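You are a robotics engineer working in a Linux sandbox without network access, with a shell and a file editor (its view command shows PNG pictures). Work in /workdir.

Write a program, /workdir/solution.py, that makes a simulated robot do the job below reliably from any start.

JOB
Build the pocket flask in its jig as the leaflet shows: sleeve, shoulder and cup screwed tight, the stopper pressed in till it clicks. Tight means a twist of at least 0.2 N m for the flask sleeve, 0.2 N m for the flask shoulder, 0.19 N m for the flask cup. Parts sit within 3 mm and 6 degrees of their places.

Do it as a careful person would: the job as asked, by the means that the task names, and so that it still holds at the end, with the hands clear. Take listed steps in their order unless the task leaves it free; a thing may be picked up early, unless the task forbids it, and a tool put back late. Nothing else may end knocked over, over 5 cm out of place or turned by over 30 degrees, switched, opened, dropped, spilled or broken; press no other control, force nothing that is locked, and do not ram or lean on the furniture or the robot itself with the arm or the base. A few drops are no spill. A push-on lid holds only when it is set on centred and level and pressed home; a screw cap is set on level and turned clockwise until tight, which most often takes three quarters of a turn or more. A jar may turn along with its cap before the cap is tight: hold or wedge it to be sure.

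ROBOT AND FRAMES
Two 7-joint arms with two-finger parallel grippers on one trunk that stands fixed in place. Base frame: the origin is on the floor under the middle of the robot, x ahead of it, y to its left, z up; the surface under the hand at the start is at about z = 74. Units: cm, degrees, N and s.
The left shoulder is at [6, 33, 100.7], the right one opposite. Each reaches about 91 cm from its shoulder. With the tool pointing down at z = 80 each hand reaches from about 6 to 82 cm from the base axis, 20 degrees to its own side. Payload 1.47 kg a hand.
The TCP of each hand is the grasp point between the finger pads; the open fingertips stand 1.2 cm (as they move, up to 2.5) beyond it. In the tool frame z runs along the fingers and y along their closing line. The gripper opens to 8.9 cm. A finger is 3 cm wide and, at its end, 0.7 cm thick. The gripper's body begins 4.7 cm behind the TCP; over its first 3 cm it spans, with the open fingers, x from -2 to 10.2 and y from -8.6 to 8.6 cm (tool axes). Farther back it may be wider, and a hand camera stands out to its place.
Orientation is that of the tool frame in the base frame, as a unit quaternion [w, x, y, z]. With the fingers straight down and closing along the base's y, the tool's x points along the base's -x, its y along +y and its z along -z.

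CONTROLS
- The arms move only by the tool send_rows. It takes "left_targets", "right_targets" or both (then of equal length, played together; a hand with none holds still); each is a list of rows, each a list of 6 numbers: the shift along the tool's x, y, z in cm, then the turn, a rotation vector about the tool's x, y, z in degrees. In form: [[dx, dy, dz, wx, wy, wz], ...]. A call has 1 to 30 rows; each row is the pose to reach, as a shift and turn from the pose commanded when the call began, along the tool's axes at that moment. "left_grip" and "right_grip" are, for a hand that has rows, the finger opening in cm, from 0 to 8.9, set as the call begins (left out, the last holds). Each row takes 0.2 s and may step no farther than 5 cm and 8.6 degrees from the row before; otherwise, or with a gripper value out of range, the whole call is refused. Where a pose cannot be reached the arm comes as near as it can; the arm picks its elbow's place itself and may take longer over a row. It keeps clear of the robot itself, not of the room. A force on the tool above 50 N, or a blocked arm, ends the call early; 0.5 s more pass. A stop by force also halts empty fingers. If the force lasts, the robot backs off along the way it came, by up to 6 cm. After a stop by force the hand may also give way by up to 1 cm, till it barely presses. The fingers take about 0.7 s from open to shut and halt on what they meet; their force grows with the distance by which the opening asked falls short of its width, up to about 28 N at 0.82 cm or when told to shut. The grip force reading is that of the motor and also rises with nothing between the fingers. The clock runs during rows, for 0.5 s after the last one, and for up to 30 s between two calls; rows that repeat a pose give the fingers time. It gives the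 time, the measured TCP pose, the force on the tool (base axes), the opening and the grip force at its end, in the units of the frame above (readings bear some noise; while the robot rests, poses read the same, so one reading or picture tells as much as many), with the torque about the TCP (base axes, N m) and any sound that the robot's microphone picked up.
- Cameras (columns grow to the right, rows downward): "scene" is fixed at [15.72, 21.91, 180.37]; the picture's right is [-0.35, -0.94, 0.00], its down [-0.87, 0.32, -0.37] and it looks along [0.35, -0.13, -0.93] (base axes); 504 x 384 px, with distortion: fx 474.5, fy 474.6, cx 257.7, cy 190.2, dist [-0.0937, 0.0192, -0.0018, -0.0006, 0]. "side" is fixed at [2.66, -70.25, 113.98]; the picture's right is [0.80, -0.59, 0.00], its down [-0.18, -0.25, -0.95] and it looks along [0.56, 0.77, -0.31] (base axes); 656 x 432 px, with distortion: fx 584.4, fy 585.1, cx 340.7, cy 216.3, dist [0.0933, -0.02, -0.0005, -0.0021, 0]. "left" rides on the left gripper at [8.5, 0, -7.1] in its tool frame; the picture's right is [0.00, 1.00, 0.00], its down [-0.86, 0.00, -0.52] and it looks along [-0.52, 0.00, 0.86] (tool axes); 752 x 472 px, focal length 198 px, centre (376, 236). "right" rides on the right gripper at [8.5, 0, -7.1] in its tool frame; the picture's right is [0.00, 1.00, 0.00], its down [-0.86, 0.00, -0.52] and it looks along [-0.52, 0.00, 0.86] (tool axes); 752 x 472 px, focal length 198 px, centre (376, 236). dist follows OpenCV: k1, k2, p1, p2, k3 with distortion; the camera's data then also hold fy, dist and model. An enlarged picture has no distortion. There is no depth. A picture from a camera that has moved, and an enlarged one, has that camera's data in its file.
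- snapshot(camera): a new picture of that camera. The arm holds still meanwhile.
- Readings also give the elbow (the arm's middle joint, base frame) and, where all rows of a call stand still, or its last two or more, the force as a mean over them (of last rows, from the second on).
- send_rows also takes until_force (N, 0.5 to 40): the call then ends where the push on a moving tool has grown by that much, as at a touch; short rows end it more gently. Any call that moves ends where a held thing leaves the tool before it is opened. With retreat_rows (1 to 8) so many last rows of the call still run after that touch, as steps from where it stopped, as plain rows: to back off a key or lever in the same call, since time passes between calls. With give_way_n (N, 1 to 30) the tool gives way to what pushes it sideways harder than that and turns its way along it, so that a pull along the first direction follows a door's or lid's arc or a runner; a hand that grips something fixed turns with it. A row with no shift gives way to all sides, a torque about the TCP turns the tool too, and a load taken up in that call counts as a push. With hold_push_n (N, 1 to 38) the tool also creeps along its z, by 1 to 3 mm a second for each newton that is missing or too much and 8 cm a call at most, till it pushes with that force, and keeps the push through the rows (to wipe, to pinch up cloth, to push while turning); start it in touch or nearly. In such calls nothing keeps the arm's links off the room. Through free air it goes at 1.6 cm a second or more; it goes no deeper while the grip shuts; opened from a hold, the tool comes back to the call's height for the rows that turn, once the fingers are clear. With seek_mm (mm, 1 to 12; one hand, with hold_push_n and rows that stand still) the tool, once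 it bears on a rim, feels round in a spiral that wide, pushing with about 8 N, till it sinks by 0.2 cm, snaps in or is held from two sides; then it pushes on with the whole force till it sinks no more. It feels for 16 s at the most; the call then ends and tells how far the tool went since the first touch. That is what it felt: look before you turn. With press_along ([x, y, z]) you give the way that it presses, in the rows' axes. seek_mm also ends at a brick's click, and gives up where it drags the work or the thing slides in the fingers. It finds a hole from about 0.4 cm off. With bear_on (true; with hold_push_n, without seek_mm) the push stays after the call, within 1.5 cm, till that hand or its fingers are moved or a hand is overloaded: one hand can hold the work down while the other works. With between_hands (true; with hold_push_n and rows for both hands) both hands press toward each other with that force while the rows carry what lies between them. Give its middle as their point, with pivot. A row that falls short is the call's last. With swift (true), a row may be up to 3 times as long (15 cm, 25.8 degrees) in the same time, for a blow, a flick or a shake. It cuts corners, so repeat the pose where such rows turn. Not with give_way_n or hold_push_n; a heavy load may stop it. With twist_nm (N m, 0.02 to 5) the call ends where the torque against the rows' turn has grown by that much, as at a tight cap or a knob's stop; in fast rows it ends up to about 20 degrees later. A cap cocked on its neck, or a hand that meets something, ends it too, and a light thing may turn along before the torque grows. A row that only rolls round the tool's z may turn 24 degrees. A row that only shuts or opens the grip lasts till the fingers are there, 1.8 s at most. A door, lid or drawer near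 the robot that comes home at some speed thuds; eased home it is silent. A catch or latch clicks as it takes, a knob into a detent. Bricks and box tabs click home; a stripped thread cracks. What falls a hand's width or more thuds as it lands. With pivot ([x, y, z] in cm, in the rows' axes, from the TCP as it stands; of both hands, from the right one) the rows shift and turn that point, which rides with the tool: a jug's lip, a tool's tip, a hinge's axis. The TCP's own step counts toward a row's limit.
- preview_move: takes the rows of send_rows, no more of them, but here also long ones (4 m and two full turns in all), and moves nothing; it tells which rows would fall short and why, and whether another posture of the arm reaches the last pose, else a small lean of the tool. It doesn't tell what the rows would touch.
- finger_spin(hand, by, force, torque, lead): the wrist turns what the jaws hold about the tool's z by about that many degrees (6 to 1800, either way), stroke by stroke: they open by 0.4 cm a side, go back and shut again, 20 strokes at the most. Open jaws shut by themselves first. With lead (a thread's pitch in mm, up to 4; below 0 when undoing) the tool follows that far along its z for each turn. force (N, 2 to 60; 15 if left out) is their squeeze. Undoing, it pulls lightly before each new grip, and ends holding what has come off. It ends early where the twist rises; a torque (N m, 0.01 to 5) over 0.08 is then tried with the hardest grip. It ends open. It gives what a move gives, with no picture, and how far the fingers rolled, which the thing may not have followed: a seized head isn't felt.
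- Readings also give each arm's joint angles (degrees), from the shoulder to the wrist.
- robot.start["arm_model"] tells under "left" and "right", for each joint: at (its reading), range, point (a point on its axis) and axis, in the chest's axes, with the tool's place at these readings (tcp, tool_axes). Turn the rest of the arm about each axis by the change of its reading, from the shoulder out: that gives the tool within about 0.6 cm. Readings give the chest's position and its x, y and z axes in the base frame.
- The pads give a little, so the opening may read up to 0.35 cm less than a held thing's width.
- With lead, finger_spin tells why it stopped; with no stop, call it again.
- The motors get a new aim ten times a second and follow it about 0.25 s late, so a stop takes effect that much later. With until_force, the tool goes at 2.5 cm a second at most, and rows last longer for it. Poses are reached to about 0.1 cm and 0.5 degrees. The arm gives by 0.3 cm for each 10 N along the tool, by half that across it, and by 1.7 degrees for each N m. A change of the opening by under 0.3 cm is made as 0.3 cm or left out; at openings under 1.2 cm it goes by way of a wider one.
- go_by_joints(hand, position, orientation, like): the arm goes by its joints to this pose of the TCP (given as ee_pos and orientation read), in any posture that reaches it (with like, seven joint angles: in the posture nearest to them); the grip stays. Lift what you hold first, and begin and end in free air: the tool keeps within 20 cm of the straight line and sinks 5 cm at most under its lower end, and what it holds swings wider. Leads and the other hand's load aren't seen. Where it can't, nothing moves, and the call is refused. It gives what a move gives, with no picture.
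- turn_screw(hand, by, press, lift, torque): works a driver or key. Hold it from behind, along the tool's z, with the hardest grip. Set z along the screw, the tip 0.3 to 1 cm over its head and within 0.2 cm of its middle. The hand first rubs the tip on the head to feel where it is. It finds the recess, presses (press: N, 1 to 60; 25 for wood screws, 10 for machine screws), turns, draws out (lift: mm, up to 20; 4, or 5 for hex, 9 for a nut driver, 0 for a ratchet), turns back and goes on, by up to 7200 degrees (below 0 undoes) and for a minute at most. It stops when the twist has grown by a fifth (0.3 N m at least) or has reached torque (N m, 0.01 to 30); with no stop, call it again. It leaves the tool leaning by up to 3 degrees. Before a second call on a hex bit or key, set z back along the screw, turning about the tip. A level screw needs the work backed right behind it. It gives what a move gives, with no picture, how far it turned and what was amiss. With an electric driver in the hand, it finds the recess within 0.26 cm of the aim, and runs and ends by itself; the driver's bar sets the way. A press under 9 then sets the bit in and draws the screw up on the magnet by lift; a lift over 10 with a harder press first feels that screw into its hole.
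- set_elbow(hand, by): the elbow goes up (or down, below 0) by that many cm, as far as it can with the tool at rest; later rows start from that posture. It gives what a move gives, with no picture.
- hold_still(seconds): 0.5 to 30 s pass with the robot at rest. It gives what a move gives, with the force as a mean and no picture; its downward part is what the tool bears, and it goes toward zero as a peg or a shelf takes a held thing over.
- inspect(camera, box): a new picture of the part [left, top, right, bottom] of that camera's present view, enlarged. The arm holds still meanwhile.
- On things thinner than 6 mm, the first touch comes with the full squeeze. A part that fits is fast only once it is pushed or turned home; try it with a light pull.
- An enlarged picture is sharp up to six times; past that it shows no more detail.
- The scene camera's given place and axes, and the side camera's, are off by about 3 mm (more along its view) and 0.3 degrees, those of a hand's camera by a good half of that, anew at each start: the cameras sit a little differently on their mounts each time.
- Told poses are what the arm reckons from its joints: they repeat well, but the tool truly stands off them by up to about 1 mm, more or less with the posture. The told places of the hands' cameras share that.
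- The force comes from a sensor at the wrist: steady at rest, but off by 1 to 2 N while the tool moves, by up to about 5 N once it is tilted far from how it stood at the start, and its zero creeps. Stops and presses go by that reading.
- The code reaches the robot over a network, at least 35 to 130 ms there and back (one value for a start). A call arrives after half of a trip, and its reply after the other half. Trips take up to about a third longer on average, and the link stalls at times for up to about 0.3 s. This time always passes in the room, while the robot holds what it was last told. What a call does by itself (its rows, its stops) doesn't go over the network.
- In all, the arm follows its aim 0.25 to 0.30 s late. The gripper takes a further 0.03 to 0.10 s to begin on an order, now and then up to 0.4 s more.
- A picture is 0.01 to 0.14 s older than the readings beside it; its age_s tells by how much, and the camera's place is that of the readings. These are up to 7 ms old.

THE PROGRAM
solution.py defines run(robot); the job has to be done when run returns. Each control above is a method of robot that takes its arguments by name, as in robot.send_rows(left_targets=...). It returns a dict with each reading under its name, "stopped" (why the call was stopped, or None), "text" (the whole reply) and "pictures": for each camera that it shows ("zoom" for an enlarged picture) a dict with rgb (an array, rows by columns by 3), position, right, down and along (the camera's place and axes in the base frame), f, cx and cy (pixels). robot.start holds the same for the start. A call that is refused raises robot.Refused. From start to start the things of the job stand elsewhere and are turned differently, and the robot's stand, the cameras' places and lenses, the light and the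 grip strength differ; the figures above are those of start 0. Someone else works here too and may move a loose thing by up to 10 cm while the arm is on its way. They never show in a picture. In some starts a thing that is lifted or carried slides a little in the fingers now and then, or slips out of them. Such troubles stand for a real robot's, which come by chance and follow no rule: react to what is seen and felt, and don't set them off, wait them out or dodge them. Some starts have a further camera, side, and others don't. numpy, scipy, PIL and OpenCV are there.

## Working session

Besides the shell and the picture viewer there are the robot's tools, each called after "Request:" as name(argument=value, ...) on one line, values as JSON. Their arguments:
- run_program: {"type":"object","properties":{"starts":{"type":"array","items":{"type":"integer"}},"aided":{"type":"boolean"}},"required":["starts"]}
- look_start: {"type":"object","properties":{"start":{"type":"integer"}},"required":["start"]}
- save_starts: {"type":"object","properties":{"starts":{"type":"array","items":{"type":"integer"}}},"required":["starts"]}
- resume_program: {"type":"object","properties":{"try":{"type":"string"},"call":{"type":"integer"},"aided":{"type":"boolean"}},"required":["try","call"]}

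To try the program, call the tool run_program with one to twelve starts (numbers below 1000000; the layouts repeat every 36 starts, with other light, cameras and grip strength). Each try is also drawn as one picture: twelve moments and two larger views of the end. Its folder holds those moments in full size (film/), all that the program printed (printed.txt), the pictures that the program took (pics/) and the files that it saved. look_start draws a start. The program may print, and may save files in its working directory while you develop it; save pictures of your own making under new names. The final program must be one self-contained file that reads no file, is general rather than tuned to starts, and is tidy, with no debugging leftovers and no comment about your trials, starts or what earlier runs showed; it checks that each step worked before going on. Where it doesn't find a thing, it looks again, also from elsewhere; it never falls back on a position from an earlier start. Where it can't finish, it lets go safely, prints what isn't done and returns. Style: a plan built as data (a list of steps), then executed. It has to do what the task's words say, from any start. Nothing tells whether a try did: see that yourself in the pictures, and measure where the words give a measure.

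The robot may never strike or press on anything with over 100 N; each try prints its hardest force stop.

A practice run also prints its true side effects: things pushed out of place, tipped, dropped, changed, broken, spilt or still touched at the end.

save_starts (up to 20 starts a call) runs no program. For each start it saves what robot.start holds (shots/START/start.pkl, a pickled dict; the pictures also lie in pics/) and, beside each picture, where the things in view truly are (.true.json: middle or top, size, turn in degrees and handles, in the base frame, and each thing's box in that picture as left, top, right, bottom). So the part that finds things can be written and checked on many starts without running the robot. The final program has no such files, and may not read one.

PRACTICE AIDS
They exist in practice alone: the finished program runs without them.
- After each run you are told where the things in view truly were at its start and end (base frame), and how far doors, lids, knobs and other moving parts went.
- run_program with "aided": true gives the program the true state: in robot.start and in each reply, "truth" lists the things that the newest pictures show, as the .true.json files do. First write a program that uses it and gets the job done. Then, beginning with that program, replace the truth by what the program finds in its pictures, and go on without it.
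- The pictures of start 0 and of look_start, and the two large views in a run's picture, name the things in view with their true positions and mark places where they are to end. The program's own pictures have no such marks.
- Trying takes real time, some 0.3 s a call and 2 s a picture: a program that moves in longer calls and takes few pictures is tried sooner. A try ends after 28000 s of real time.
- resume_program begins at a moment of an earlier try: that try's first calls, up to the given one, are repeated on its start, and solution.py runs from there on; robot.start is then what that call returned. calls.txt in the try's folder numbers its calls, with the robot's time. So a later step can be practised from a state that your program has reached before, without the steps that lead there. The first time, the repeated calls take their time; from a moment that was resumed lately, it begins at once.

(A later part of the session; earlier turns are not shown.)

```bash
cd /workdir && wc -l src/*.py && cat src/a_geom.py src/b_shapes.py
```

```text
  108 src/a_geom.py
  177 src/b_shapes.py
  173 src/c_fit.py
  101 src/d_bench.py
  186 src/e_survey.py
  227 src/f_arm.py
  199 src/g_ways.py
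  498 src/h_work.py
 1669 total
"""Builds the pocket flask in its jig, in the leaflet's order. Units: cm, degrees, N, N m."""
from contextlib import suppress
from dataclasses import dataclass, field, replace
from functools import cached_property
from itertools import product

import cv2
import numpy as np
from scipy import ndimage
from scipy.optimize import least_squares
from scipy.spatial.transform import Rotation

X, Y, Z = np.eye(3)
BENCH = 74.0


class Trouble(Exception):
    """A step did not go as meant; it may be tried again."""


# ---------------------------------------------------------------- geometry

def turn(vector):
    """Rotation matrix of a rotation vector in degrees."""
    return cv2.Rodrigues(np.radians(np.array(vector, float)))[0]


def unit(v):
    return v / np.maximum(np.linalg.norm(v, axis=-1, keepdims=True), 1e-9)


def wrap(angle, period=360):
    return (angle + period / 2) % period - period / 2


def heading(v):
    return float(np.degrees(np.arctan2(v[1], v[0])))


def angle_between(a, b):
    return float(np.degrees(np.arccos(np.clip(unit(a) @ unit(b), -1, 1))))


def span(reach, step):
    """Even steps from -reach to reach, with zero among them."""
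    return step * np.arange(-int(reach / step), int(reach / step) + 1)


def compass(count):
    """So many level directions, evenly spread."""
    angles = np.linspace(0, 2 * np.pi, count, endpoint=False)
    return np.c_[np.cos(angles), np.sin(angles), np.zeros(count)]


@dataclass(frozen=True, eq=False)
class Pose:
    p: np.ndarray
    R: np.ndarray = field(default_factory=lambda: np.eye(3))

    def __call__(self, points):
        return np.asarray(points, float) @ self.R.T + self.p

    def __matmul__(self, other):
        return Pose(self(other.p), self.R @ other.R)

    @property
    def inverse(self):
        return Pose(-self.p @ self.R, self.R.T)

    @property
    def axis(self):
        return self.R[:, 2]

    def shifted(self, by):
        return Pose(self.p + by, self.R)

    def turned(self, vector, about):
        rotation = turn(vector)
        return Pose(about + rotation @ (self.p - about), rotation @ self.R)


def lies(pose):
    return abs(pose.axis[2]) < 0.7


def upright(pose):
    """The axes of a part that stands upright and faces the same way."""
    return turn(heading(pose.R[:, 0]) * Z)


@dataclass(frozen=True, eq=False)
class Stance:
    """A tool pose: fingers down, turned by yaw, then swung toward the camera's side by tilt."""
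    p: np.ndarray
    yaw: float
    tilt: float = 0.0

    @cached_property
    def pose(self):
        return Pose(self.p, turn(self.yaw * Z) @ np.diag([-1.0, 1.0, -1.0]) @ turn(self.tilt * Y))

    def shifted(self, by):
        return Stance(self.p + by, self.yaw, self.tilt)

    def at_height(self, z):
        return self.shifted((z - self.p[2]) * Z)


# ---------------------------------------------------------------- the things on the bench

@dataclass(eq=False)
class Shape:
    """A turned body. Its frame has the origin in the middle of its underside and z up."""
    name: str
    colour: tuple
    section: list           # closed half section as (radius, height) corners
    rims: list              # the corners that show as edges in a picture
    walls: list = ()        # pairs of corners whose surface shows as an outline
    lines: list = ()        # straight edges, as pairs of points
    bends: list = ()        # corners that show only where they are part of the outline

    @cached_property
    def radius(self):
        return max(r for r, _ in self.section)

    @cached_property
    def height(self):
        return max(z for _, z in self.section)

    @property
    def long(self):
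        return self.height > 3 * self.radius

    @cached_property
    def _filled(self):
        grid = np.zeros((int(self.height * 50) + 5, int(self.radius * 50) + 3), np.uint8)
        cv2.fillPoly(grid, [np.int32(np.round(np.array(self.section) * 50 + [0, 2]))], 1)
        return cv2.erode(grid, np.ones((3, 3), np.uint8)) > 0

    def middle(self, pose):
        return pose([0, 0, self.height / 2])

    def flipped(self, pose):
        """The pose turned end for end."""
        return pose @ Pose(self.height * Z, turn(180 * Y))

    def top(self, pose):
        """The height of its highest point."""
        up = min(abs(pose.axis[2]), 1)
        return self.middle(pose)[2] + up * self.height / 2 + np.sqrt(1 - up ** 2) * self.radius

    def distance(self, points):
        """How far points in its frame are from the cylinder round it; below 0 inside."""
        out = np.hypot(points[..., 0], points[..., 1]) - self.radius
        up = np.abs(points[..., 2] - self.height / 2) - self.height / 2
        return np.hypot(np.maximum(out, 0), np.maximum(up, 0)) + np.minimum(np.maximum(out, up), 0)

    def hides(self, points, eye):
        """Which of the points this body hides from the eye, both given in its frame."""
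        along = np.arange(0.12, np.hypot(2 * self.radius, self.height), 0.05)
        ray = points[:, None] + along[:, None] * unit(eye - points)[:, None]
        rows, columns = self._filled.shape
        row = np.clip(np.round(ray[..., 2] * 50).astype(int) + 2, 0, rows - 1)
        column = np.minimum(np.round(np.hypot(ray[..., 0], ray[..., 1]) * 50).astype(int), columns - 1)
        return self._filled[row, column].any(1)

    def edges(self, eye, gap=0.15):
        """Points and directions of the edges that show from the eye, in the body's frame."""
        points, ways, lines = [], [], list(self.lines)
        for r, z in [*self.rims, *self.bends]:
            outward = compass(max(32, int(2 * np.pi * r / gap)))
            circle = r * outward + z * Z
            kept = ~self.hides(circle, 2 * circle - eye) if (r, z) in self.bends else slice(None)
            points.append(circle[kept])
            ways.append(np.cross(Z, outward[kept]))
        for (r0, z0), (r1, z1) in self.walls:
            cosine = (r0 + (eye[2] - z0) * (r1 - r0) / (z1 - z0)) / max(np.hypot(*eye[:2]), 1e-6)
            if abs(cosine) < 0.95:
                for a in np.arctan2(eye[1], eye[0]) + np.arccos(cosine) * np.array([-1, 1]):
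                    lines.append([(r * np.cos(a), r * np.sin(a), z) for r, z in ((r0, z0), (r1, z1))])
        for a, b in np.array(lines, float):
            count = max(2, int(np.linalg.norm(b - a) / gap))
            points.append(a + np.linspace(0.1, 0.9, count)[:, None] * (b - a))
            ways.append(np.tile(unit(b - a), (count, 1)))
        points, ways = np.concatenate(points), np.concatenate(ways)
        shown = ~self.hides(points, eye)
        return points[shown], ways[shown]

    def skin(self, eye):
        """Points of the surface that face the eye, in the body's frame."""
        corners, points = np.array(self.section), []
        for a, b in zip(corners, np.roll(corners, -1, axis=0)):
            (dr, dz), count = unit(b - a), int(np.linalg.norm(b - a) + 0.87)
            for r, z in a + np.outer((np.arange(count) + 0.5) / count, b - a):
                outward = compass(int(6 * r) + 4)
                points.append((r * outward + z * Z)[(dz * outward - dr * Z) @ unit(eye) > 0.6])
        points = np.concatenate(points)
        return points[~self.hides(points, eye)]


def laid(shape, spot, toward):
    """The pose of a shape that lies on its side over a spot, with its top toward this heading."""
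    axes = turn(toward * Z) @ turn(90 * Y)
    return Pose(spot + shape.radius * Z - axes[:, 2] * shape.height / 2, axes)


def hexagon(radius, z):
    corners = radius * compass(6) + z * Z
    return list(zip(corners, np.roll(corners, 1, axis=0)))


BLACK, WHITE, TEAL = (26, 29, 30), (175, 181, 188), (50, 106, 122)

JIG = Shape(
    "jig", WHITE,
    section=[(0, 0), (3.99, 0), (3.99, 2.0), (2.97, 2.0), (2.97, 1.2), (0, 1.2)],
    rims=[(3.99, 2.0)], lines=hexagon(2.955, 2.0))
STAND = Shape(
    "round stand", WHITE,
    section=[(0, 0), (3.03, 0), (3.03, 2.8), (2.45, 2.8), (2.45, 0.8), (0, 0.8)],
    rims=[(3.03, 2.8), (2.45, 2.8)])
BOSS = Shape("boss for the carrying ring", WHITE, section=[(0, 0), (2.25, 0), (2.25, 2.8), (0, 2.8)], rims=[(2.25, 2.8)])
PEG = Shape("peg", WHITE, section=[(0, 0), (0.75, 0), (0.75, 1.6), (0, 1.6)], rims=[(0.75, 1.6)])
FIXTURES = [JIG, STAND, BOSS, PEG]

FOOT = Shape(
    "flask foot", BLACK,
    section=[(0, 0), (2.48, 0), (2.48, 0.9), (2.88, 0.9), (2.88, 2.2), (2.62, 2.2), (2.62, 3.1), (2.55, 3.2),
             (2.41, 3.2), (2.32, 2.95), (2.32, 1.63), (0.76, 1.63), (0.76, 2.4), (0.55, 2.7), (0, 2.7)],
    rims=[(2.88, 2.2), (2.55, 3.2), (2.41, 3.2), (2.32, 1.63), (0.55, 2.7)])
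FOOT_HEXAGON = Shape("foot's hexagon", BLACK, FOOT.section, rims=[], lines=hexagon(2.86, 0.1))
SPRING = Shape(
    "foot spring", (95, 108, 110),
    section=[(0.84, 0), (0.98, 0), (0.98, 1.6), (0.84, 1.6)],
    rims=[(0.85, 1.53), (0.95, 1.53), (0.95, 0.2)], walls=[((0.95, 0), (0.95, 1.6))])
CUSHION = Shape(
    "liner cushion", (78, 37, 35),
    section=[(0, 0), (2.26, 0), (2.26, 0.6), (2.59, 0.6), (2.59, 2.2), (2.39, 2.2), (2.33, 0.8), (0, 0.8)],
    rims=[(2.585, 2.2), (2.39, 2.2), (2.59, 0.6)], walls=[((2.59, 0.6), (2.59, 2.2))])
LINER = Shape(
    "glass liner", (143, 144, 148),
    section=[(0, 0), (1.9, 0), (2.26, 0.7), (2.26, 9.77), (1.48, 10.8), (1.48, 12.36), (1.33, 12.5), (1.27, 12.5),
             (1.12, 12.36), (1.12, 9), (0, 9)],
    rims=[(1.48, 12.36), (1.12, 12.36)], bends=[(2.26, 9.77), (2.26, 0.7), (1.9, 0)],
    walls=[((2.26, 0.7), (2.26, 9.77)), ((2.26, 9.77), (1.48, 10.8)), ((1.48, 10.8), (1.48, 12.36))])
SPACER = Shape(
    "spacer ring", (166, 166, 156),
    section=[(2.35, 0), (2.62, 0), (2.62, 0.85), (2.445, 1.2), (1.8, 1.2), (1.8, 0.7)],
    rims=[(2.445, 1.2), (1.8, 1.2), (2.62, 0.85), (2.62, 0)])
SLEEVE = Shape(
    "flask sleeve", TEAL,
    section=[(2.8, 0), (2.92, 0), (2.92, 13.3), (2.885, 13.4), (2.67, 13.4), (2.67, 0.3)],
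    rims=[(2.885, 13.4), (2.67, 13.4), (2.92, 0.05), (2.8, 0)], walls=[((2.92, 0), (2.92, 13.3))])
SLEEVE_END = Shape("sleeve's end", TEAL, SLEEVE.section, rims=[(2.9, 13.38)], walls=[((2.92, 9), (2.92, 13.3))])
SLEEVE_THREAD = Shape("thread in the sleeve's top", TEAL, SLEEVE.section, rims=[(2.62, 12.8)])
SEAL = Shape(
    "neck seal", WHITE,
    section=[(1.55, 0), (1.85, 0), (1.85, 0.8), (1.75, 0.9), (1.08, 0.9), (1.08, 0.6), (1.55, 0.6)],
    rims=[(1.85, 0.8), (1.75, 0.9), (1.08, 0.9), (1.85, 0.05)])
SHOULDER = Shape(
    "flask shoulder", BLACK,
    section=[(2.3, 0), (2.65, 0), (2.65, 0.7), (2.88, 0.7), (2.88, 1.55), (2.69, 1.83), (2.37, 1.83), (2.37, 3.3),
             (2.28, 3.4), (1.94, 3.4), (1.94, 3.9), (1.83, 4.0), (1.34, 4.0), (1.23, 3.9), (1.23, 1.8), (2.3, 1.2)],
    rims=[(2.88, 1.55), (2.69, 1.83), (2.28, 3.4), (1.94, 3.9), (1.83, 4.0), (1.34, 4.0), (1.23, 3.9)])
RING = Shape(
    "carrying ring", (180, 157, 79),
    section=[(2.4, 0), (2.87, 0), (2.87, 0.6), (2.4, 0.6)],
    rims=[(2.87, 0.6), (2.4, 0.6)],
    lines=[((2.9, y, 0.3), (4.2, y, 0.3)) for y in (-1.07, -0.66, 0.66, 1.07)]
    + [((x, -0.5, 0.3), (x, 0.5, 0.3)) for x in (4.52, 4.9)])
STOPPER = Shape(
    "flask stopper", (165, 60, 57),
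    section=[(0, 0), (1.18, 0), (1.18, 1.2), (1.6, 1.2), (1.6, 2.48), (1.47, 2.6), (0, 2.6)],
    rims=[(1.6, 2.48), (1.47, 2.6), (1.6, 1.2)], walls=[((1.6, 1.2), (1.6, 2.48))])
BEAKER = Shape(
    "inner beaker", WHITE,
    section=[(2.05, 0), (2.21, 0), (2.21, 2.35), (2.11, 2.6), (0, 2.6), (0, 2.4), (2.05, 2.4)],
    rims=[(2.11, 2.6), (2.21, 0.1)], walls=[((2.21, 0), (2.21, 2.35))])
CUP = Shape(
    "flask cup", TEAL,
    section=[(2.45, 0), (2.73, 0), (2.73, 3.65), (2.615, 4.0), (0, 4.0), (0, 3.8), (2.45, 3.8)],
    rims=[(2.615, 4.0), (2.73, 0.15)], walls=[((2.73, 0), (2.73, 3.65))])
PARTS = [FOOT, SPRING, CUSHION, LINER, SPACER, SLEEVE, SEAL, SHOULDER, RING, STOPPER, BEAKER, CUP]
```

```bash
cd /workdir && cat src/g_ways.py
```

```text
# ---------------------------------------------------------------- choosing how to take and set a part

SIGHT = 5.5                 # how far the hand stands aside so that its camera sees what is under it
NEVER = 100.0               # the cost of a stance that cannot be taken


@dataclass(eq=False)
class Step:
    part: Shape
    mark: Shape             # what it is centred on
    seat: float             # height of its underside over the bench when it is home
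    hold: float             # height on it at which the fingers take it
    twist: float = 0.0      # it is screwed on this tight
    pressed: bool = False   # it is pressed in till it clicks
    early: float = 0.0      # it is let go, or meets its thread, this far above its seat
    soft: bool = False      # it squashes in the grip and slides out at a touch
    wall: float = 0.0       # it is taken by its wall, so that it stays round; the fingers then stand this far apart
    slack: float = 0.27     # how far above its seat it may seem to be and still count as home
    way_round: float = None  # heading of its x axis, where that matters
    most_lean: float = 30   # with the hand leaning further, its camera would not see enough of it

    @property
    def width(self):
        return self.wall or 2 * self.part.radius

    @property
    def offset(self):
        """How far the middle between the fingers lies from the part's axis."""
        return self.part.radius - self.width / 2

    def stance(self, pose, yaw, lean):
        """Where the hand stands to hold the part at this pose; lean is its tilt when the part is upright."""
        toward_camera = turn(yaw * Z) @ -X
        stance = Stance(np.zeros(3), yaw, wrap(lean + np.degrees(np.arctan2(-pose.axis @ toward_camera, pose.axis[2]))))
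        if self.part.long:
            height, beyond = self.hold, 0.8
        else:
            height, beyond = self.hold + 1.1 * abs(np.sin(np.radians(lean))), 0.0
        return stance.shifted(pose([0, 0, height]) + stance.pose.R @ [0, self.offset, beyond - tip_reach(self.width)])


@dataclass
class Way:
    """One way to carry a part from where it is to a goal."""
    cost: float
    arm: Arm = None
    lean: float = 0.0
    pick_yaw: float = 0.0
    put_yaw: float = 0.0
    goal: Pose = None


def yaws_for(pose, lean):
    """The yaws at which the fingers close across the part's axis."""
    return np.array([heading(pose.axis) + 180 * (lean > 0)]) if lies(pose) else np.arange(0, 360, 10.0)


def aside(stance):
    """The stance, moved so that the camera is nearer to being over where the fingers were."""
    return stance.shifted(turn(stance.yaw * Z) @ X * SIGHT)


def stance_costs(bench, arm, stances, opening, skip, lift):
    """What it costs to work at each of these stances and to rise from it by lift."""
    room = bench.room([stance.pose for stance in stances], hand_balls(opening), skip)
    strain = np.array([max(arm.strain(Stance(stance.p + rise * Z, stance.yaw, share * stance.tilt))
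                           for rise, share in [(0, 1), (lift, 1)] + [(lift, 0.5)] * int(abs(stance.tilt) > 45))
                       for stance in stances])
    failures = np.array([sum(np.linalg.norm(stance.p - other.p) < 2 and abs(wrap(stance.yaw - other.yaw, 180)) < 25
                             for other in bench.shunned) for stance in stances])
    return 6 * np.maximum(1.3 - room, 0) ** 2 + 2 * strain ** 2 + 2 * failures + NEVER * ((room < 0.05) | (strain >= 1))


def choose_way(bench, arms, step, goals, skip=(), lift=5.0):
    """The best way to bring the part to one of the goals; it costs NEVER if there is none."""
    pose, best = bench.things[step.part], Way(NEVER)
    if lies(pose):
        leans = [sign * lean for sign in (1, -1) for lean in range(45, 121, 10)]
    elif pose.axis[2] > 0:
        leans = [lean for lean in (0, 8, -8, 15, -15, 22, -22, 30) if lean <= step.most_lean]
    else:
        leans = [145, -145, 135, -135]
    for arm, lean in product(arms, leans):
        yaws = yaws_for(pose, lean)
        picks = [step.stance(pose, yaw, lean) for yaw in yaws]
        if not bench.within(arm, picks[0].p):
            continue
        rate = 0.02 if lies(pose) else 0.08
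        beside = bench.stack if bench.on_jig(step.part) else [step.part]
        first = stance_costs(bench, arm, picks, step.width + 1.6, beside, 5) + rate * abs(picks[0].tilt)
        first += 0.01 * np.linalg.norm(pose.p - arm.shoulder)
        if step.way_round is not None:
            first += NEVER * (np.abs(wrap(yaws - heading(pose.R[:, 0]), 180)) > 35)
        for goal in goals:
            put_yaws = yaws_for(goal, lean)
            puts = [step.stance(goal, yaw, lean) for yaw in put_yaws]
            if first.min() >= best.cost or not -70 < puts[0].tilt < 86 or not bench.within(arm, puts[0].p):
                continue
            second = stance_costs(bench, arm, puts, step.width + 1, [step.part, *skip], lift) + rate * abs(puts[0].tilt)
            turned = wrap(put_yaws - yaws[:, None])
            costs = first[:, None] + second + 0.002 * np.abs(turned)
            if step.way_round is not None:
                costs += NEVER * (np.abs(wrap(turned + heading(pose.R[:, 0]) - step.way_round)) > 5)
            i, j = np.unravel_index(costs.argmin(), costs.shape)
            if costs[i, j] < best.cost:
                best = Way(costs[i, j], arm, lean, yaws[i], put_yaws[j], goal)
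    return best


def way_home(bench, arms, step):
    goal = Pose(bench.things[JIG]([0, 0, step.seat]))
    return choose_way(bench, arms, step, [goal], bench.stack, bench.top + 1.7 - goal.p[2])


def easiest(bench, arms, stances, opening, skip=(), extra=0.0):
    """The cost, the arm and the stance that are the least trouble."""
    costs = np.array([stance_costs(bench, arm, stances, opening, skip, 0) + extra
                      + NEVER * (not bench.within(arm, stances[0].p)) for arm in arms])
    i, j = np.unravel_index(costs.argmin(), costs.shape)
    return costs[i, j], arms[i], stances[j]


def easiest_view(bench, arms, point, side=None):
    """The same for a look at a point from above, with the camera toward the given side of it."""
    views = list(product(range(0, 360, 15), (0, -15), (7, 11)))
    extra = np.array([abs(tilt) / 15 + (above - 7) / 4 + (side is not None and (wrap(yaw + 180 - heading(side)) / 20) ** 2)
                      for yaw, tilt, above in views])
    return easiest(bench, arms, [Stance(point + above * Z, yaw, tilt) for yaw, tilt, above in views], 8.9, extra=extra)


def free_spots(bench, arms, part, here, radius):
    """A few bare places near here, within easy reach, where a part may be put that takes up this radius."""
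    jig = bench.things[JIG].p
    places = jig + grid((X, 19, 2), (Y, 42, 2))
    free = np.min([shape.distance(pose.inverse(places + Z)) for shape, pose in bench.things.items() if shape is not part]
                  + [bench.from_plates(places[None])[0], np.linalg.norm(places - jig, axis=1) - 11,
                     bench.wall - 10 - places[:, 1]], axis=0)
    reach = np.min([np.linalg.norm((places - arm.shoulder)[:, :2], axis=1) for arm in arms], axis=0)
    cost = (np.maximum(radius + 3 - free, 0) + 0.03 * np.linalg.norm(places - here, axis=1)
            + 0.3 * np.maximum(np.abs(reach - 50) - 7, 0) + NEVER * (free < radius + 0.7))
    spots = []
    for k in np.argsort(cost):
        if len(spots) < 5 and all(np.linalg.norm(places[k] - spot) > 7 for spot in spots):
            spots.append(places[k])
    return spots


def way_to_right(bench, arms, step):
    """A way to stand a part up on the bench, else to lay it so that it can be stood up next."""
    part, here = step.part, step.part.middle(bench.things[step.part])
    way = choose_way(bench, arms, step, [Pose(spot) for spot in free_spots(bench, arms, part, here, part.radius)])
    if way.cost < 5:
        return way
    goals = []
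    for spot in free_spots(bench, arms, part, here, np.hypot(part.radius, part.height / 2)):
        arm = min(arms, key=lambda arm: np.linalg.norm(arm.shoulder - spot))
        goals.append(laid(part, spot, heading(spot - arm.shoulder) - 55 * arm.sign))
    other = choose_way(bench, arms, step, goals)
    return other if other.cost + 3 < way.cost else way


def spots_beside(bench, arms, part, margin=0.0):
    """Poses on the bench to which a part that stands may be moved."""
    pose = bench.things[part]
    return [Pose(spot, upright(pose)) for spot in free_spots(bench, arms, part, pose.p, part.radius + margin)]


def way_in_time(bench, arms, step, before):
    """The way home as it will be once the steps before are done, or a way to move the part now if that is easier."""
    later = bench.having({done.part: Pose(bench.things[JIG]([0, 0, done.seat])) for done in before})
    home = replace(way_home(later, arms, step), arm=None)
    if home.cost < 4:
        return home
    way = choose_way(bench, arms, step, [goal for goal in spots_beside(bench, arms, step.part)
                                         if way_home(later.having({step.part: goal}), arms, step).cost < 4])
    return way if way.cost + 2 < home.cost else home


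def in_the_way(bench, part, steps, plan_way):
    """The step of the neighbour without which plan_way(bench) would be much easier, or None."""
    middle = part.middle(bench.things[part])
    costs = [(plan_way(bench.without(step.part)).cost, step) for step in steps
             if step.part is not part and bench.stands(step.part)
             and step.part.distance(bench.things[step.part].inverse(middle)) < 10]
    cost, step = min(costs, key=lambda entry: entry[0], default=(NEVER, None))
    return step if cost + 4 < plan_way(bench).cost else None


def way_back(bench, arm, step, pose):
    """A way to set a part that is held at this pose down on the bench, upright or lying as it is."""
    part, now, ways = step.part, arm.stance, []
    lean = now.tilt - step.stance(pose, now.yaw, 0).tilt
    for spot in free_spots(bench, [arm], part, pose.p, np.hypot(part.radius, part.height / 2 * lies(pose))):
        goal = laid(part, spot, heading(pose.axis)) if lies(pose) else Pose(spot)
        cost, _, stance = easiest(bench, [arm], [step.stance(goal, yaw, lean) for yaw in yaws_for(goal, lean)], step.width + 1.2)
        ways.append(Way(cost, arm, lean, now.yaw, stance.yaw, goal))
    return min(ways, key=lambda way: way.cost)
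```

```bash
cd /workdir && cat src/h_work.py
```

```text
# ---------------------------------------------------------------- the work

PITCH = 3.5                 # of the threads, mm
SQUEEZE = 0.9               # by how much less than a part's width the fingers shut
LEAST_TWIST = 0.3           # what has to do if the fingers slip before a part's own twist is reached
TRIES = 8


class Builder:
    def __init__(self, robot):
        self.robot = robot
        self.arms = [Arm(robot, "left"), Arm(robot, "right")]
        self.bench = Bench()
        self.trusted = False    # whether the loose parts are thought to be where the bench has them
        self.surveys = 0
        self.doubted = []       # parts and the places at which a close look did not find them
        self.built = []         # the parts that are home
        self.holder = None      # the arm that holds a part
        self.load = None        # that part's step
        self.grasp = None       # its pose in the tool frame

    @property
    def jig(self):
        return self.bench.things[JIG]

    @property
    def held(self):
        return self.holder.pose @ self.grasp

    def stack(self, without=None):
        return [(shape, self.bench.things[shape]) for shape in [JIG] + self.built if shape is not without]

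    # -------- getting about

    def travel(self, arm, goal, opening=None):
        """Goes up, across and down by feel to a stance, no higher over the things between than it takes."""
        balls = hand_balls(max(opening or 0, arm.opening))
        if arm is self.holder:
            balls = np.r_[balls, load_balls(self.load.part, self.grasp)]

        def room(stances, doubt=0):
            return self.bench.room([stance.pose for stance in stances], balls, doubt=doubt).min()

        start, goal, routes = arm.stance, arm.unwound(goal), []
        limit = max(STRETCH - 1, *(np.linalg.norm(arm.posture(end.pose)[0]) for end in (start, goal)))
        at_ends = min(1.5, room([start, goal]) - 0.1)
        between = min(1.5, room([start.at_height(125), goal.at_height(125)]) - 0.1)
        for height in max(start.p[2], goal.p[2]) + np.arange(0, 40, 1.5):
            stops = [start.at_height(height), goal.at_height(height)]
            if max(abs(start.tilt), abs(goal.tilt)) > 20 and abs(goal.yaw - start.yaw) > 30:
                stops[1:1] = [Stance(stop.p, stop.yaw) for stop in stops]   # it turns with the fingers down
            up, across, down = ([arm.drawn_in(stance, limit) for stance in leg] for leg in
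                                (arm.line(stops[0]), arm.line(*stops[1:], start=stops[0]), arm.line(goal, start=stops[-1])))
            lack = max(at_ends - room(up + down), 0) + max(between - room(across, doubt=10), 0)
            routes.append((lack, up + across, down if height > goal.p[2] + 0.1 else []))
            if not lack or height > 120:
                break
        lack, over, down = min(routes, key=lambda route: route[0])
        arm.follow(over, opening, ease=True, **({"until_force": 5} if lack else {}))
        arm.follow(down, until_force=5)

    def park(self, arm):
        y = max(arm.sign * self.bench.middle + 33, 27) * arm.sign
        stance = Stance(np.array([46, y, 103.0]), 180 - 90 * arm.sign)
        if np.linalg.norm(arm.pose.p - stance.p) > 1:
            self.travel(arm, stance)

    def go(self, arm, stance, opening):
        """Brings one hand to a stance, with the other one out of its way."""
        for other in self.arms:
            if other is not arm:
                self.park(other)
        self.travel(arm, stance, opening)

    # -------- looking round

    def look_round(self):
        """Pictures of the whole bench from above, half of them by each hand, from other places each time."""
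        shift, pictures = (0, 3, -3)[self.surveys % 3], []
        self.surveys += 1
        for arm, (outer, inner) in zip(self.arms, ((28, 4), (-26, 0))):
            for x, y in ((42, outer), (54, outer), (66, outer), (66, inner), (54, inner), (42, inner)):
                stance = Stance(np.array([x + shift, y - arm.sign * abs(shift), 101.0]), 180 + (90 if y == outer else 70) * arm.sign, 31)
                self.go(arm, arm.drawn_in(stance, STRETCH - 1), 8.9)
                pictures.append(arm.look())
        return pictures

    def survey(self, wanted):
        """Finds the loose parts, and looks closer at the long ones and at the wanted one if it has fallen over."""
        known = {shape: pose for shape, pose in self.bench.things.items() if shape in FIXTURES + self.built}
        self.bench = replace(read_bench(self.look_round(), known, wanted, self.doubted), shunned=self.bench.shunned)
        self.arms[0].outermost = self.bench.wall - 13.5
        for part in (LINER, SLEEVE, wanted):
            if part not in self.bench.things:
                raise Trouble(f"the {part.name} does not show")
        if SLEEVE not in self.built:
            self.sight_sleeve()
        for part in [LINER] + [wanted] * (not wanted.long and not self.bench.stands(wanted)):
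            if part not in self.built:
                pose = self.bench.things[part]
                _, arm, stance = easiest_view(self.bench, self.arms, np.r_[part.middle(pose)[:2], part.top(pose)])
                self.go(arm, stance, 8.9)
                self.sight_loose(arm, part)
        self.trusted = True

    def doubt(self, part):
        self.doubted.append((part, part.middle(self.bench.things[part])))
        return Trouble(f"the {part.name} is not where it was seen")

    def sight_sleeve(self):
        """Tells the sleeve's top from its bottom by the thread that shows inside."""
        pose = self.bench.things[SLEEVE]
        ends = [(easiest_view(self.bench, self.arms, end([0, 0, SLEEVE.height]), end.axis if lies(end) else None), end)
                for end in (pose, SLEEVE.flipped(pose)) if end.axis[2] > -0.7]
        for (cost, arm, stance), end in sorted(ends, key=lambda entry: entry[0][0]):
            if cost >= NEVER:
                break
            self.go(arm, stance, 8.9)
            picture = arm.look(end([0, 0, SLEEVE.height]), 5)
            guess, _ = search(picture, SLEEVE_END, end, grid((X, 2.4, 0.12), (Y, 2.4, 0.12)), grid((Z, 6, 2)), 0.12)
            fit = refine([picture], SLEEVE_END, guess, [X, Y, 0.1 * Z], [3 * Z])
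            _, thread = search(picture, SLEEVE_THREAD, fit.pose, grid((fit.pose.axis, 0.3, 0.02)), step=0.05)
            self.note("end", round(cost, 1), round(fit.match, 2), round(thread, 2))
            if fit.match > 0.55 and abs(thread - 0.3) > 0.05:
                self.bench.things[SLEEVE] = fit.pose if thread > 0.3 else SLEEVE.flipped(fit.pose)
                return
        raise self.doubt(SLEEVE)

    def calibrate(self, arm):
        """Looks at the jig from two opposite sides, which tells its place and how the camera sits."""
        fits, axes = [], []
        for side in (90, 270):
            stance = Stance(self.jig([0, 0, 11]), heading(self.jig.p - arm.shoulder) + side)
            self.go(arm, arm.drawn_in(stance, STRETCH - 1), 7)
            picture = arm.look(self.jig([0, 0, 2]), 5)
            guess, _ = search(picture, JIG, self.jig, grid((X, 1.0, 0.1), (Y, 1.0, 0.1)), span(6, 2)[:, None] * Z)
            fits.append(refine([picture], JIG, guess, [X, Y, Z], [3 * Z]))
            axes.append(picture.tool.R)
        if min(fit.match for fit in fits) < 0.6:
            del self.bench.things[JIG]
            raise Trouble("the jig does not show clearly")
        answer = np.linalg.lstsq(np.vstack([np.c_[X, Y, -R] for R in axes]),
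                                 np.concatenate([fit.pose.p - BENCH * Z for fit in fits]), rcond=None)[0]
        arm.mount = arm.mount + answer[2:]
        arm.axis = np.r_[answer[:2], BENCH]
        self.bench.things[JIG] = Pose(arm.axis, fits[-1].pose.R)

    # -------- taking a part

    def sight_loose(self, arm, part):
        """Measures a part's place from close by."""
        pose = self.bench.things[part]
        picture = arm.look(part.middle(pose), np.hypot(part.radius, part.height / 2) + 1.5)
        others = self.bench.near(part.middle(pose), without=part)
        if lies(pose):
            fit = find_lying(picture, part, pose, part is not SLEEVE, others)
        else:
            guess, _ = search(picture, part, pose, grid((X, 1.2, 0.1), (Y, 1.2, 0.1)), grid((Z, 6 * (part is RING), 2)),
                              others=others)
            fit = refine([picture], part, guess, [X, Y], [3 * Z], others)
            if fit.match < 0.55:
                fit = find_askew(picture, part, pose, others)
        if fit.match < (0.45 if part is LINER else 0.55):
            raise self.doubt(part)
        self.bench.things[part] = fit.pose

    def pick(self, step, way):
        arm, part, pose = way.arm, step.part, self.bench.things[step.part]
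        top, yaw, on_jig = part.top(pose), way.pick_yaw, self.bench.on_jig(part)
        self.note("way", part.name, way.arm.side, np.array([way.cost, way.lean, way.pick_yaw, way.put_yaw]), way.goal.p)
        self.go(arm, step.stance(pose, yaw, way.lean).at_height(top + 4.5), step.width + 1.6)
        if not on_jig:
            self.sight_loose(arm, part)
            if angle_between(self.bench.things[part].axis, pose.axis) > 30:
                raise Trouble("it lies otherwise than it seemed to")
            pose = self.bench.things[part]
        stance = step.stance(pose, yaw + wrap(heading(pose.axis) - yaw, 180) * lies(pose), way.lean)
        arm.move(stance.at_height(top + 3))
        if arm.feel(stance.p, force=4, step=0.45) and arm.pose.p[2] > stance.p[2] + 0.2:
            self.bench.shunned += (stance,)
            raise Trouble("the fingers met something beside it")
        self.grasp = arm.pose.inverse @ pose
        self.grasp = self.grasp.shifted(-(self.grasp([0, 0, step.hold])[1] + step.offset) * Y)
        arm.grip(step.width - SQUEEZE)
        self.note("grip", arm.opening, arm.read("grip_force"), arm.force)
        if abs(arm.opening - step.width) > 0.4 and not step.soft:
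            arm.grip(step.width + 1.2)
            self.bench.shunned += (stance,)
            raise Trouble("the fingers do not hold it as meant")
        if on_jig and step.twist:
            arm.call("finger_spin", by=-720, force=25, lead=-PITCH)
        self.holder, self.load, arm.heard = arm, step, ""
        del self.bench.things[part]
        arm.move(arm.stance.shifted(3 * Z), step=1.0)

    def sight_held(self):
        """Measures how the part sits in the fingers, in which it may have slid."""
        arm, step, part, pose = self.holder, self.load, self.load.part, self.held
        picture = arm.look(part.middle(pose), np.hypot(part.radius, part.height / 2) + 1)
        across = arm.pose.R[:, 1]
        ahead = np.cross(across, pose.axis)
        squash = np.eye(3) - np.outer(across, across) * step.soft * (1 - (arm.opening + 0.05) / step.width)
        pose = Pose(pose.p, squash @ pose.R)
        turns = [3 * pose.axis] * (step.way_round is not None)
        fit = refine([picture], part, pose, [0.05 * ahead, 0.1 * across, 0.02 * pose.axis], turns)
        if fit.match < 0.7:
            guess, _ = search(picture, part, pose.shifted(-0.4 * pose.axis), grid((ahead, 1.0, 0.1), (pose.axis, 1.2, 0.1)),
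                              span(18, 3)[:, None] * across)
            slid = refine([picture], part, guess, [ahead, 0.1 * across, pose.axis], [5 * across] + turns)
            fit = slid if slid.match > max(0.5, fit.match + 0.15) else fit
        if fit.match < 0.35:
            raise Trouble("it does not show between the fingers")
        pose = Pose(fit.pose.p, Rotation.from_matrix(np.linalg.solve(squash, fit.pose.R)).as_matrix())
        if part is FOOT:
            guess, _ = search(picture, FOOT_HEXAGON, pose, grid((Z, 0.15, 0.05)), span(30, 1)[:, None] * pose.axis, 0.05)
            pose = Pose(pose.p, refine([picture], FOOT_HEXAGON, guess, 0.1 * np.eye(3), [3 * pose.axis], reach=0.08).pose.R)
        self.grasp = arm.pose.inverse @ pose

    def let_go(self):
        """Opens the fingers and draws them clear of the part."""
        arm, step, pose = self.holder, self.load, self.held
        if step.soft:
            arm.grip(step.width + 0.02)     # it springs back and slides down between the fingers
        arm.grip(step.width + 1.2)
        self.holder, self.bench.things[step.part] = None, pose
        if abs(arm.stance.tilt) > 35:
            arm.move(arm.stance.shifted(2 * Z - 4 * arm.aim.axis), step=2)
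        else:
            arm.move(arm.drawn_in(arm.stance.at_height(step.part.top(pose) + 4.5), STRETCH + 0.3), step=1.5)

    def level(self, place, turn_by=0.0):
        """The stance in which the held part stands upright at this place."""
        now = self.holder.stance
        lean = np.degrees(np.arcsin(self.held.axis @ turn(now.yaw * Z) @ -X))
        stance = Stance(np.zeros(3), now.yaw + turn_by, now.tilt + lean)
        return stance.shifted(place - stance.pose.R @ self.grasp.p)

    def put_down(self, way):
        """Sets the held part on the bench at the way's goal."""
        arm, step, goal = way.arm, self.load, way.goal
        stance = step.stance(goal, way.put_yaw, way.lean)
        self.travel(arm, stance.shifted(4 * Z))
        with suppress(Trouble):
            self.sight_held()
        if not lies(goal):
            stance = self.level(goal.p)
        arm.move(stance.shifted(3 * Z), step=1.5)
        arm.feel(stance.p - (0 if step.soft else 0.6) * Z, step=0.2)
        self.let_go()
        self.bench.things[step.part] = Pose(goal.p, goal.R if lies(goal) else upright(self.bench.things[step.part]))

    def carry(self, step, way):
        if way.arm:
            self.pick(step, way)
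            self.put_down(way)

    def with_room(self, part, steps, plan_way):
        """The way that plan_way(bench) gives, if need be after moving a neighbour of the part away."""
        way = plan_way(self.bench)
        other = way.cost > 8 and in_the_way(self.bench, part, steps, plan_way)
        if not other:
            return way
        self.carry(other, choose_way(self.bench, self.arms, other, spots_beside(self.bench, self.arms, other.part, 4)))
        return plan_way(self.bench)

    def set_right(self, steps):
        """Stands the first step's part up if it lies on its side or on its head."""
        step = replace(steps[0], wall=0.0, soft=True) if steps[0].wall else steps[0]
        for _ in range(3):
            if not self.bench.stands(step.part):
                self.carry(step, self.with_room(step.part, steps, lambda bench: way_to_right(bench, self.arms, step)))
        if not self.bench.stands(step.part):
            raise Trouble("there is no way to stand it up")

    def bring_within_reach(self, steps):
        """Moves the next part aside if it is hard to take, and before a tall one goes on, all that it would hinder."""
        for k, step in enumerate(steps if steps[0].part.long else steps[:1]):
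            if self.bench.stands(step.part):
                self.carry(step, self.with_room(step.part, steps, lambda bench: way_in_time(bench, self.arms, step, steps[:k])))

    # -------- fitting a part

    def sight_mark(self):
        """Where the holding hand's camera, standing as it does, sees the axis that the part has to go on."""
        arm, mark = self.holder, self.load.mark
        pose = Pose(np.r_[arm.axis[:2], self.bench.things[mark].p[2]], self.bench.things[mark].R)
        picture = arm.look(pose([0, 0, mark.height]), mark.radius + 1)
        others = self.stack(mark) + [(self.load.part, self.held)]
        guess, _ = search(picture, mark, pose, grid((X, 0.25, 0.05), (Y, 0.25, 0.05)), step=0.05, others=others)
        fit = refine([picture], mark, guess, [0.2 * X, 0.2 * Y], others=others, reach=0.08)
        return (fit.pose.p if fit.match > 0.45 else arm.axis)[:2]

    def lower(self, axis, lowest, force):
        """Lets the held part down along the axis until it meets this force or is at the lowest height."""
        arm = self.holder
        for height in [*np.arange(self.held.p[2] - 4, lowest + 1.5, -4.0), lowest]:
            if arm.feel(np.r_[axis, height] - arm.pose.R @ self.grasp.p, force, step=0.2 if height == lowest else 0.3):
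                return

    def seat(self, step, way):
        """Brings the held part over the jig and lowers it onto its seat, feeling for the way in if it bears on a rim."""
        arm, part, top, rest = way.arm, step.part, self.bench.top, BENCH + step.seat + step.early
        over = step.stance(Pose(np.r_[arm.axis[:2], top + 1.7]), way.put_yaw, way.lean)
        for _ in range(3):
            self.travel(arm, arm.drawn_in(aside(over), STRETCH))
            self.sight_held()
            axis = self.sight_mark()
            facing = heading(self.held.R[:, 0])
            turn_by = (wrap(heading(self.jig.R[:, 0]) - facing, 60) if part is FOOT
                       else 0 if step.way_round is None else wrap(step.way_round - facing))
            stance = self.level(np.r_[axis, top + 0.6], turn_by)
            arm.move(stance.shifted(1.1 * Z), stance, step=1.5)
            lowest = rest if part is SPRING or step.soft else rest - 0.4
            self.lower(axis, lowest, force=3)
            self.note("put", self.held.p - arm.axis, arm.force)
            if self.held.p[2] > rest + 0.2 and not step.soft:
                self.lower(axis, lowest, force=9)
                self.note("firm", self.held.p - arm.axis, arm.force)
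            if self.held.p[2] > rest + 0.25 and not step.soft:
                arm.bear(8, rows=5, seek_mm=3)
                self.note("seek", self.held.p - arm.axis, arm.force, arm.reading["stopped"])
            if self.held.p[2] < rest + 0.3 or step.soft:
                return
            arm.move(arm.stance.shifted((top + 1.7 - self.held.p[2]) * Z), step=1.0)
        raise Trouble("it does not go down to its seat")

    def press(self):
        arm = self.holder
        for force in (24, 30, 36):
            arm.bear(force, rows=10)
            self.note("press", force, self.held.p - arm.axis, arm.force, arm.heard)
            if "click" in arm.heard or "snap" in arm.heard:
                return
        self.let_go()
        raise Trouble("it does not click")

    def reach_round(self, step, height, yaws, opening):
        """Sets the open fingers upright round the part that stands at this height on the jig; returns the arm."""
        stances = [step.stance(Pose(self.jig([0, 0, height])), yaw, 0) for yaw in yaws]
        _, arm, stance = easiest(self.bench, self.arms, stances, opening, self.bench.stack)
        stance = stance.shifted(arm.axis - self.jig.p)
        self.go(arm, arm.drawn_in(stance.at_height(self.bench.top + 3), STRETCH + 0.3), opening)
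        arm.feel(stance.p, force=4, step=0.45)
        return arm

    def nudge(self, step):
        """Centres a soft part that sits askew, by shutting the fingers to its width from three sides."""
        for side in (0, 60, 120):
            arm = self.reach_round(step, step.seat, side + np.array([-10, 0, 10, 170, 180, 190]), step.width + 2.6)
            for slack in (1.5, 0.7, 0.05, 1.5):
                arm.grip(step.width + slack)
            arm.move(arm.drawn_in(arm.stance.at_height(self.bench.top + 4.5), STRETCH + 0.3), step=1.5)
        return arm

    def screw(self, step):
        """Turns the part until it is tight, with a fresh, upright grip if the hand leans."""
        arm = self.holder
        if abs(arm.stance.tilt) > 2.5:
            self.let_go()
            arm = self.reach_round(step, step.seat + step.early, range(0, 360, 10), step.width + 1.6)
            self.holder, self.grasp = arm, arm.pose.inverse @ Pose(arm.axis + (step.seat + step.early) * Z)
        rolled = 0
        for twist in (step.twist, step.twist, LEAST_TWIST, LEAST_TWIST):
            arm.call("finger_spin", by=720, force=25, torque=twist, lead=PITCH)
            rolled += arm.reading["fingers rolled"]
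            self.note("spin", self.held.p - arm.axis, rolled, arm.reading["stopped"], arm.force, arm.reading.get("heard"))
            if "twist" in str(arm.reading["stopped"]) and rolled > 400:
                return
        self.let_go()
        raise Trouble("it does not screw down")

    def sight_on_jig(self, step, arm=None):
        """The part's pose on the jig, counted from its home, or None; the arm, if given, stands ready to look."""
        part, others = step.part, self.stack()
        for side in ([None] if arm else []) + [Y, -Y]:
            if side is not None:
                point = self.jig([0, 0, max(step.seat + part.height, self.bench.top - BENCH)])
                _, arm, stance = easiest_view(self.bench, self.arms, point, side)
                self.go(arm, stance, 8.9)
            home = Pose(arm.axis + step.seat * Z, turn((step.way_round or 0) * Z))
            picture = arm.look(home([0, 0, part.height]), part.radius + 2)
            shifts = grid((X, 0.3, 0.05), (Y, 0.3, 0.05), (Z, 0.45, 0.15)) + 0.3 * Z
            guess, _ = search(picture, part, home, shifts, step=0.05, others=others)
            fit = refine([picture], part, guess, [X, Y, Z], [5 * X, 5 * Y, 3 * Z], others)
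            if fit.match < 0.75:
                askew = find_askew(picture, part, home.shifted(0.6 * Z), others)
                fit = askew if askew.match > fit.match + 0.1 else fit
            off = part.middle(fit.pose) - part.middle(home)
            self.note("check", off, round(angle_between(fit.pose.axis, Z), 1), round(fit.match, 2))
            if fit.match > 0.6 and off[2] > -0.3:
                return Pose(off, fit.pose.R)
        return None

    def check(self, step, arm):
        """Makes sure by eye that the part is home; if not, notes where on the jig it lies."""
        found = self.sight_on_jig(step, arm)
        self.peek(step, "after")
        home, fastened = self.jig([0, 0, step.seat]), step.twist or step.pressed
        if not found and not fastened:
            del self.bench.things[step.part]
            raise Trouble("it does not show on the jig")
        if found and (found.p[2] > step.slack or np.hypot(*found.p[:2]) > 0.35 or angle_between(found.axis, Z) > 4.5):
            self.bench.things[step.part] = Pose(home + found.p, upright(found))
            raise Trouble("it sits askew")
        self.bench.things[step.part] = Pose(home, turn((step.way_round or 0) * Z))

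    # -------- the steps

    def fit(self, steps):
        """One try at the first of these steps, from wherever its part is now."""
        step = steps[0]
        if not self.bench.on_jig(step.part):
            if not self.trusted or step.part not in self.bench.things:
                self.survey(step.part)
            for arm in self.arms[::-1]:
                if arm.axis is None:
                    self.calibrate(arm)
            self.set_right(steps)
            self.bring_within_reach(steps)
        elif step.soft:
            return self.check(step, self.nudge(step))
        way = way_home(self.bench, self.arms, step)
        if not way.arm:
            raise Trouble("there is no way to take it")
        self.pick(step, way)
        self.seat(step, way)
        if step.pressed:
            self.press()
        if step.twist:
            self.screw(step)
        arm = self.holder
        self.let_go()
        self.check(step, arm)

    def free_hands(self):
        """Sets down what a hand still holds."""
        arm, step = self.holder, self.load
        if arm and (step.soft or arm.opening > step.width - 0.6):
            self.put_down(way_back(self.bench, arm, step, self.held))
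        self.holder = None

    def recover(self, step):
        """After a trouble: frees the hands, and looks whether a part that was lost lies on the jig."""
        lost = self.load is step and (self.holder or step.part not in self.bench.things)
        self.free_hands()
        found = lost and self.sight_on_jig(step)
        if found:
            self.bench.things[step.part] = Pose(self.jig([0, 0, step.seat]) + found.p, upright(found))
        self.trusted = self.trusted and self.bench.on_jig(step.part)

    def build(self, plan):
        """Works through the plan; returns the steps that could not be done."""
        for k, step in enumerate(plan):
            for attempt in range(TRIES):
                try:
                    if attempt:
                        self.recover(step)
                    self.fit(plan[k:])
                    self.built.append(step.part)
                    print(f"{step.part.name}: done")
                    break
                except Trouble as trouble:
                    print(f"{step.part.name}: {trouble}")
                    self.note("TROUBLE", step.part.name, trouble)
            else:
                return plan[k:]
        return []

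    def stand_back(self):
        """Leaves the hands empty and clear of the work."""
        for _ in range(2):
            with suppress(Trouble):
                self.free_hands()
                for arm in self.arms:
                    self.park(arm)


PLAN = [
    Step(FOOT, JIG, seat=1.2, hold=1.1, most_lean=0),
    Step(SPRING, FOOT, seat=2.8, hold=1.0, early=0.65, slack=0.6),
    Step(CUSHION, FOOT, seat=4.0, hold=1.1, wall=0.75),
    Step(LINER, CUSHION, seat=4.85, hold=8.0),
    Step(SPACER, LINER, seat=14.7, hold=0.2),
    Step(SLEEVE, JIG, seat=3.4, hold=11.0, early=0.55, twist=0.5),
    Step(SEAL, LINER, seat=16.75, hold=0.2, early=0.67, soft=True),
    Step(SHOULDER, SLEEVE, seat=16.1, hold=0.85, early=0.55, twist=0.5),
    Step(RING, SHOULDER, seat=17.9, hold=0.1, way_round=-90),
    Step(STOPPER, SHOULDER, seat=18.9, hold=1.4, early=0.1, pressed=True),
    Step(BEAKER, RING, seat=19.45, hold=1.0),
    Step(CUP, RING, seat=18.5, hold=0.9, early=0.55, twist=0.4),
]


def run(robot):
    builder = Builder(robot)
    left = builder.build(PLAN)
    builder.stand_back()
    print("Not done: " + ", ".join(step.part.name for step in left) if left else "The flask is built.")
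```

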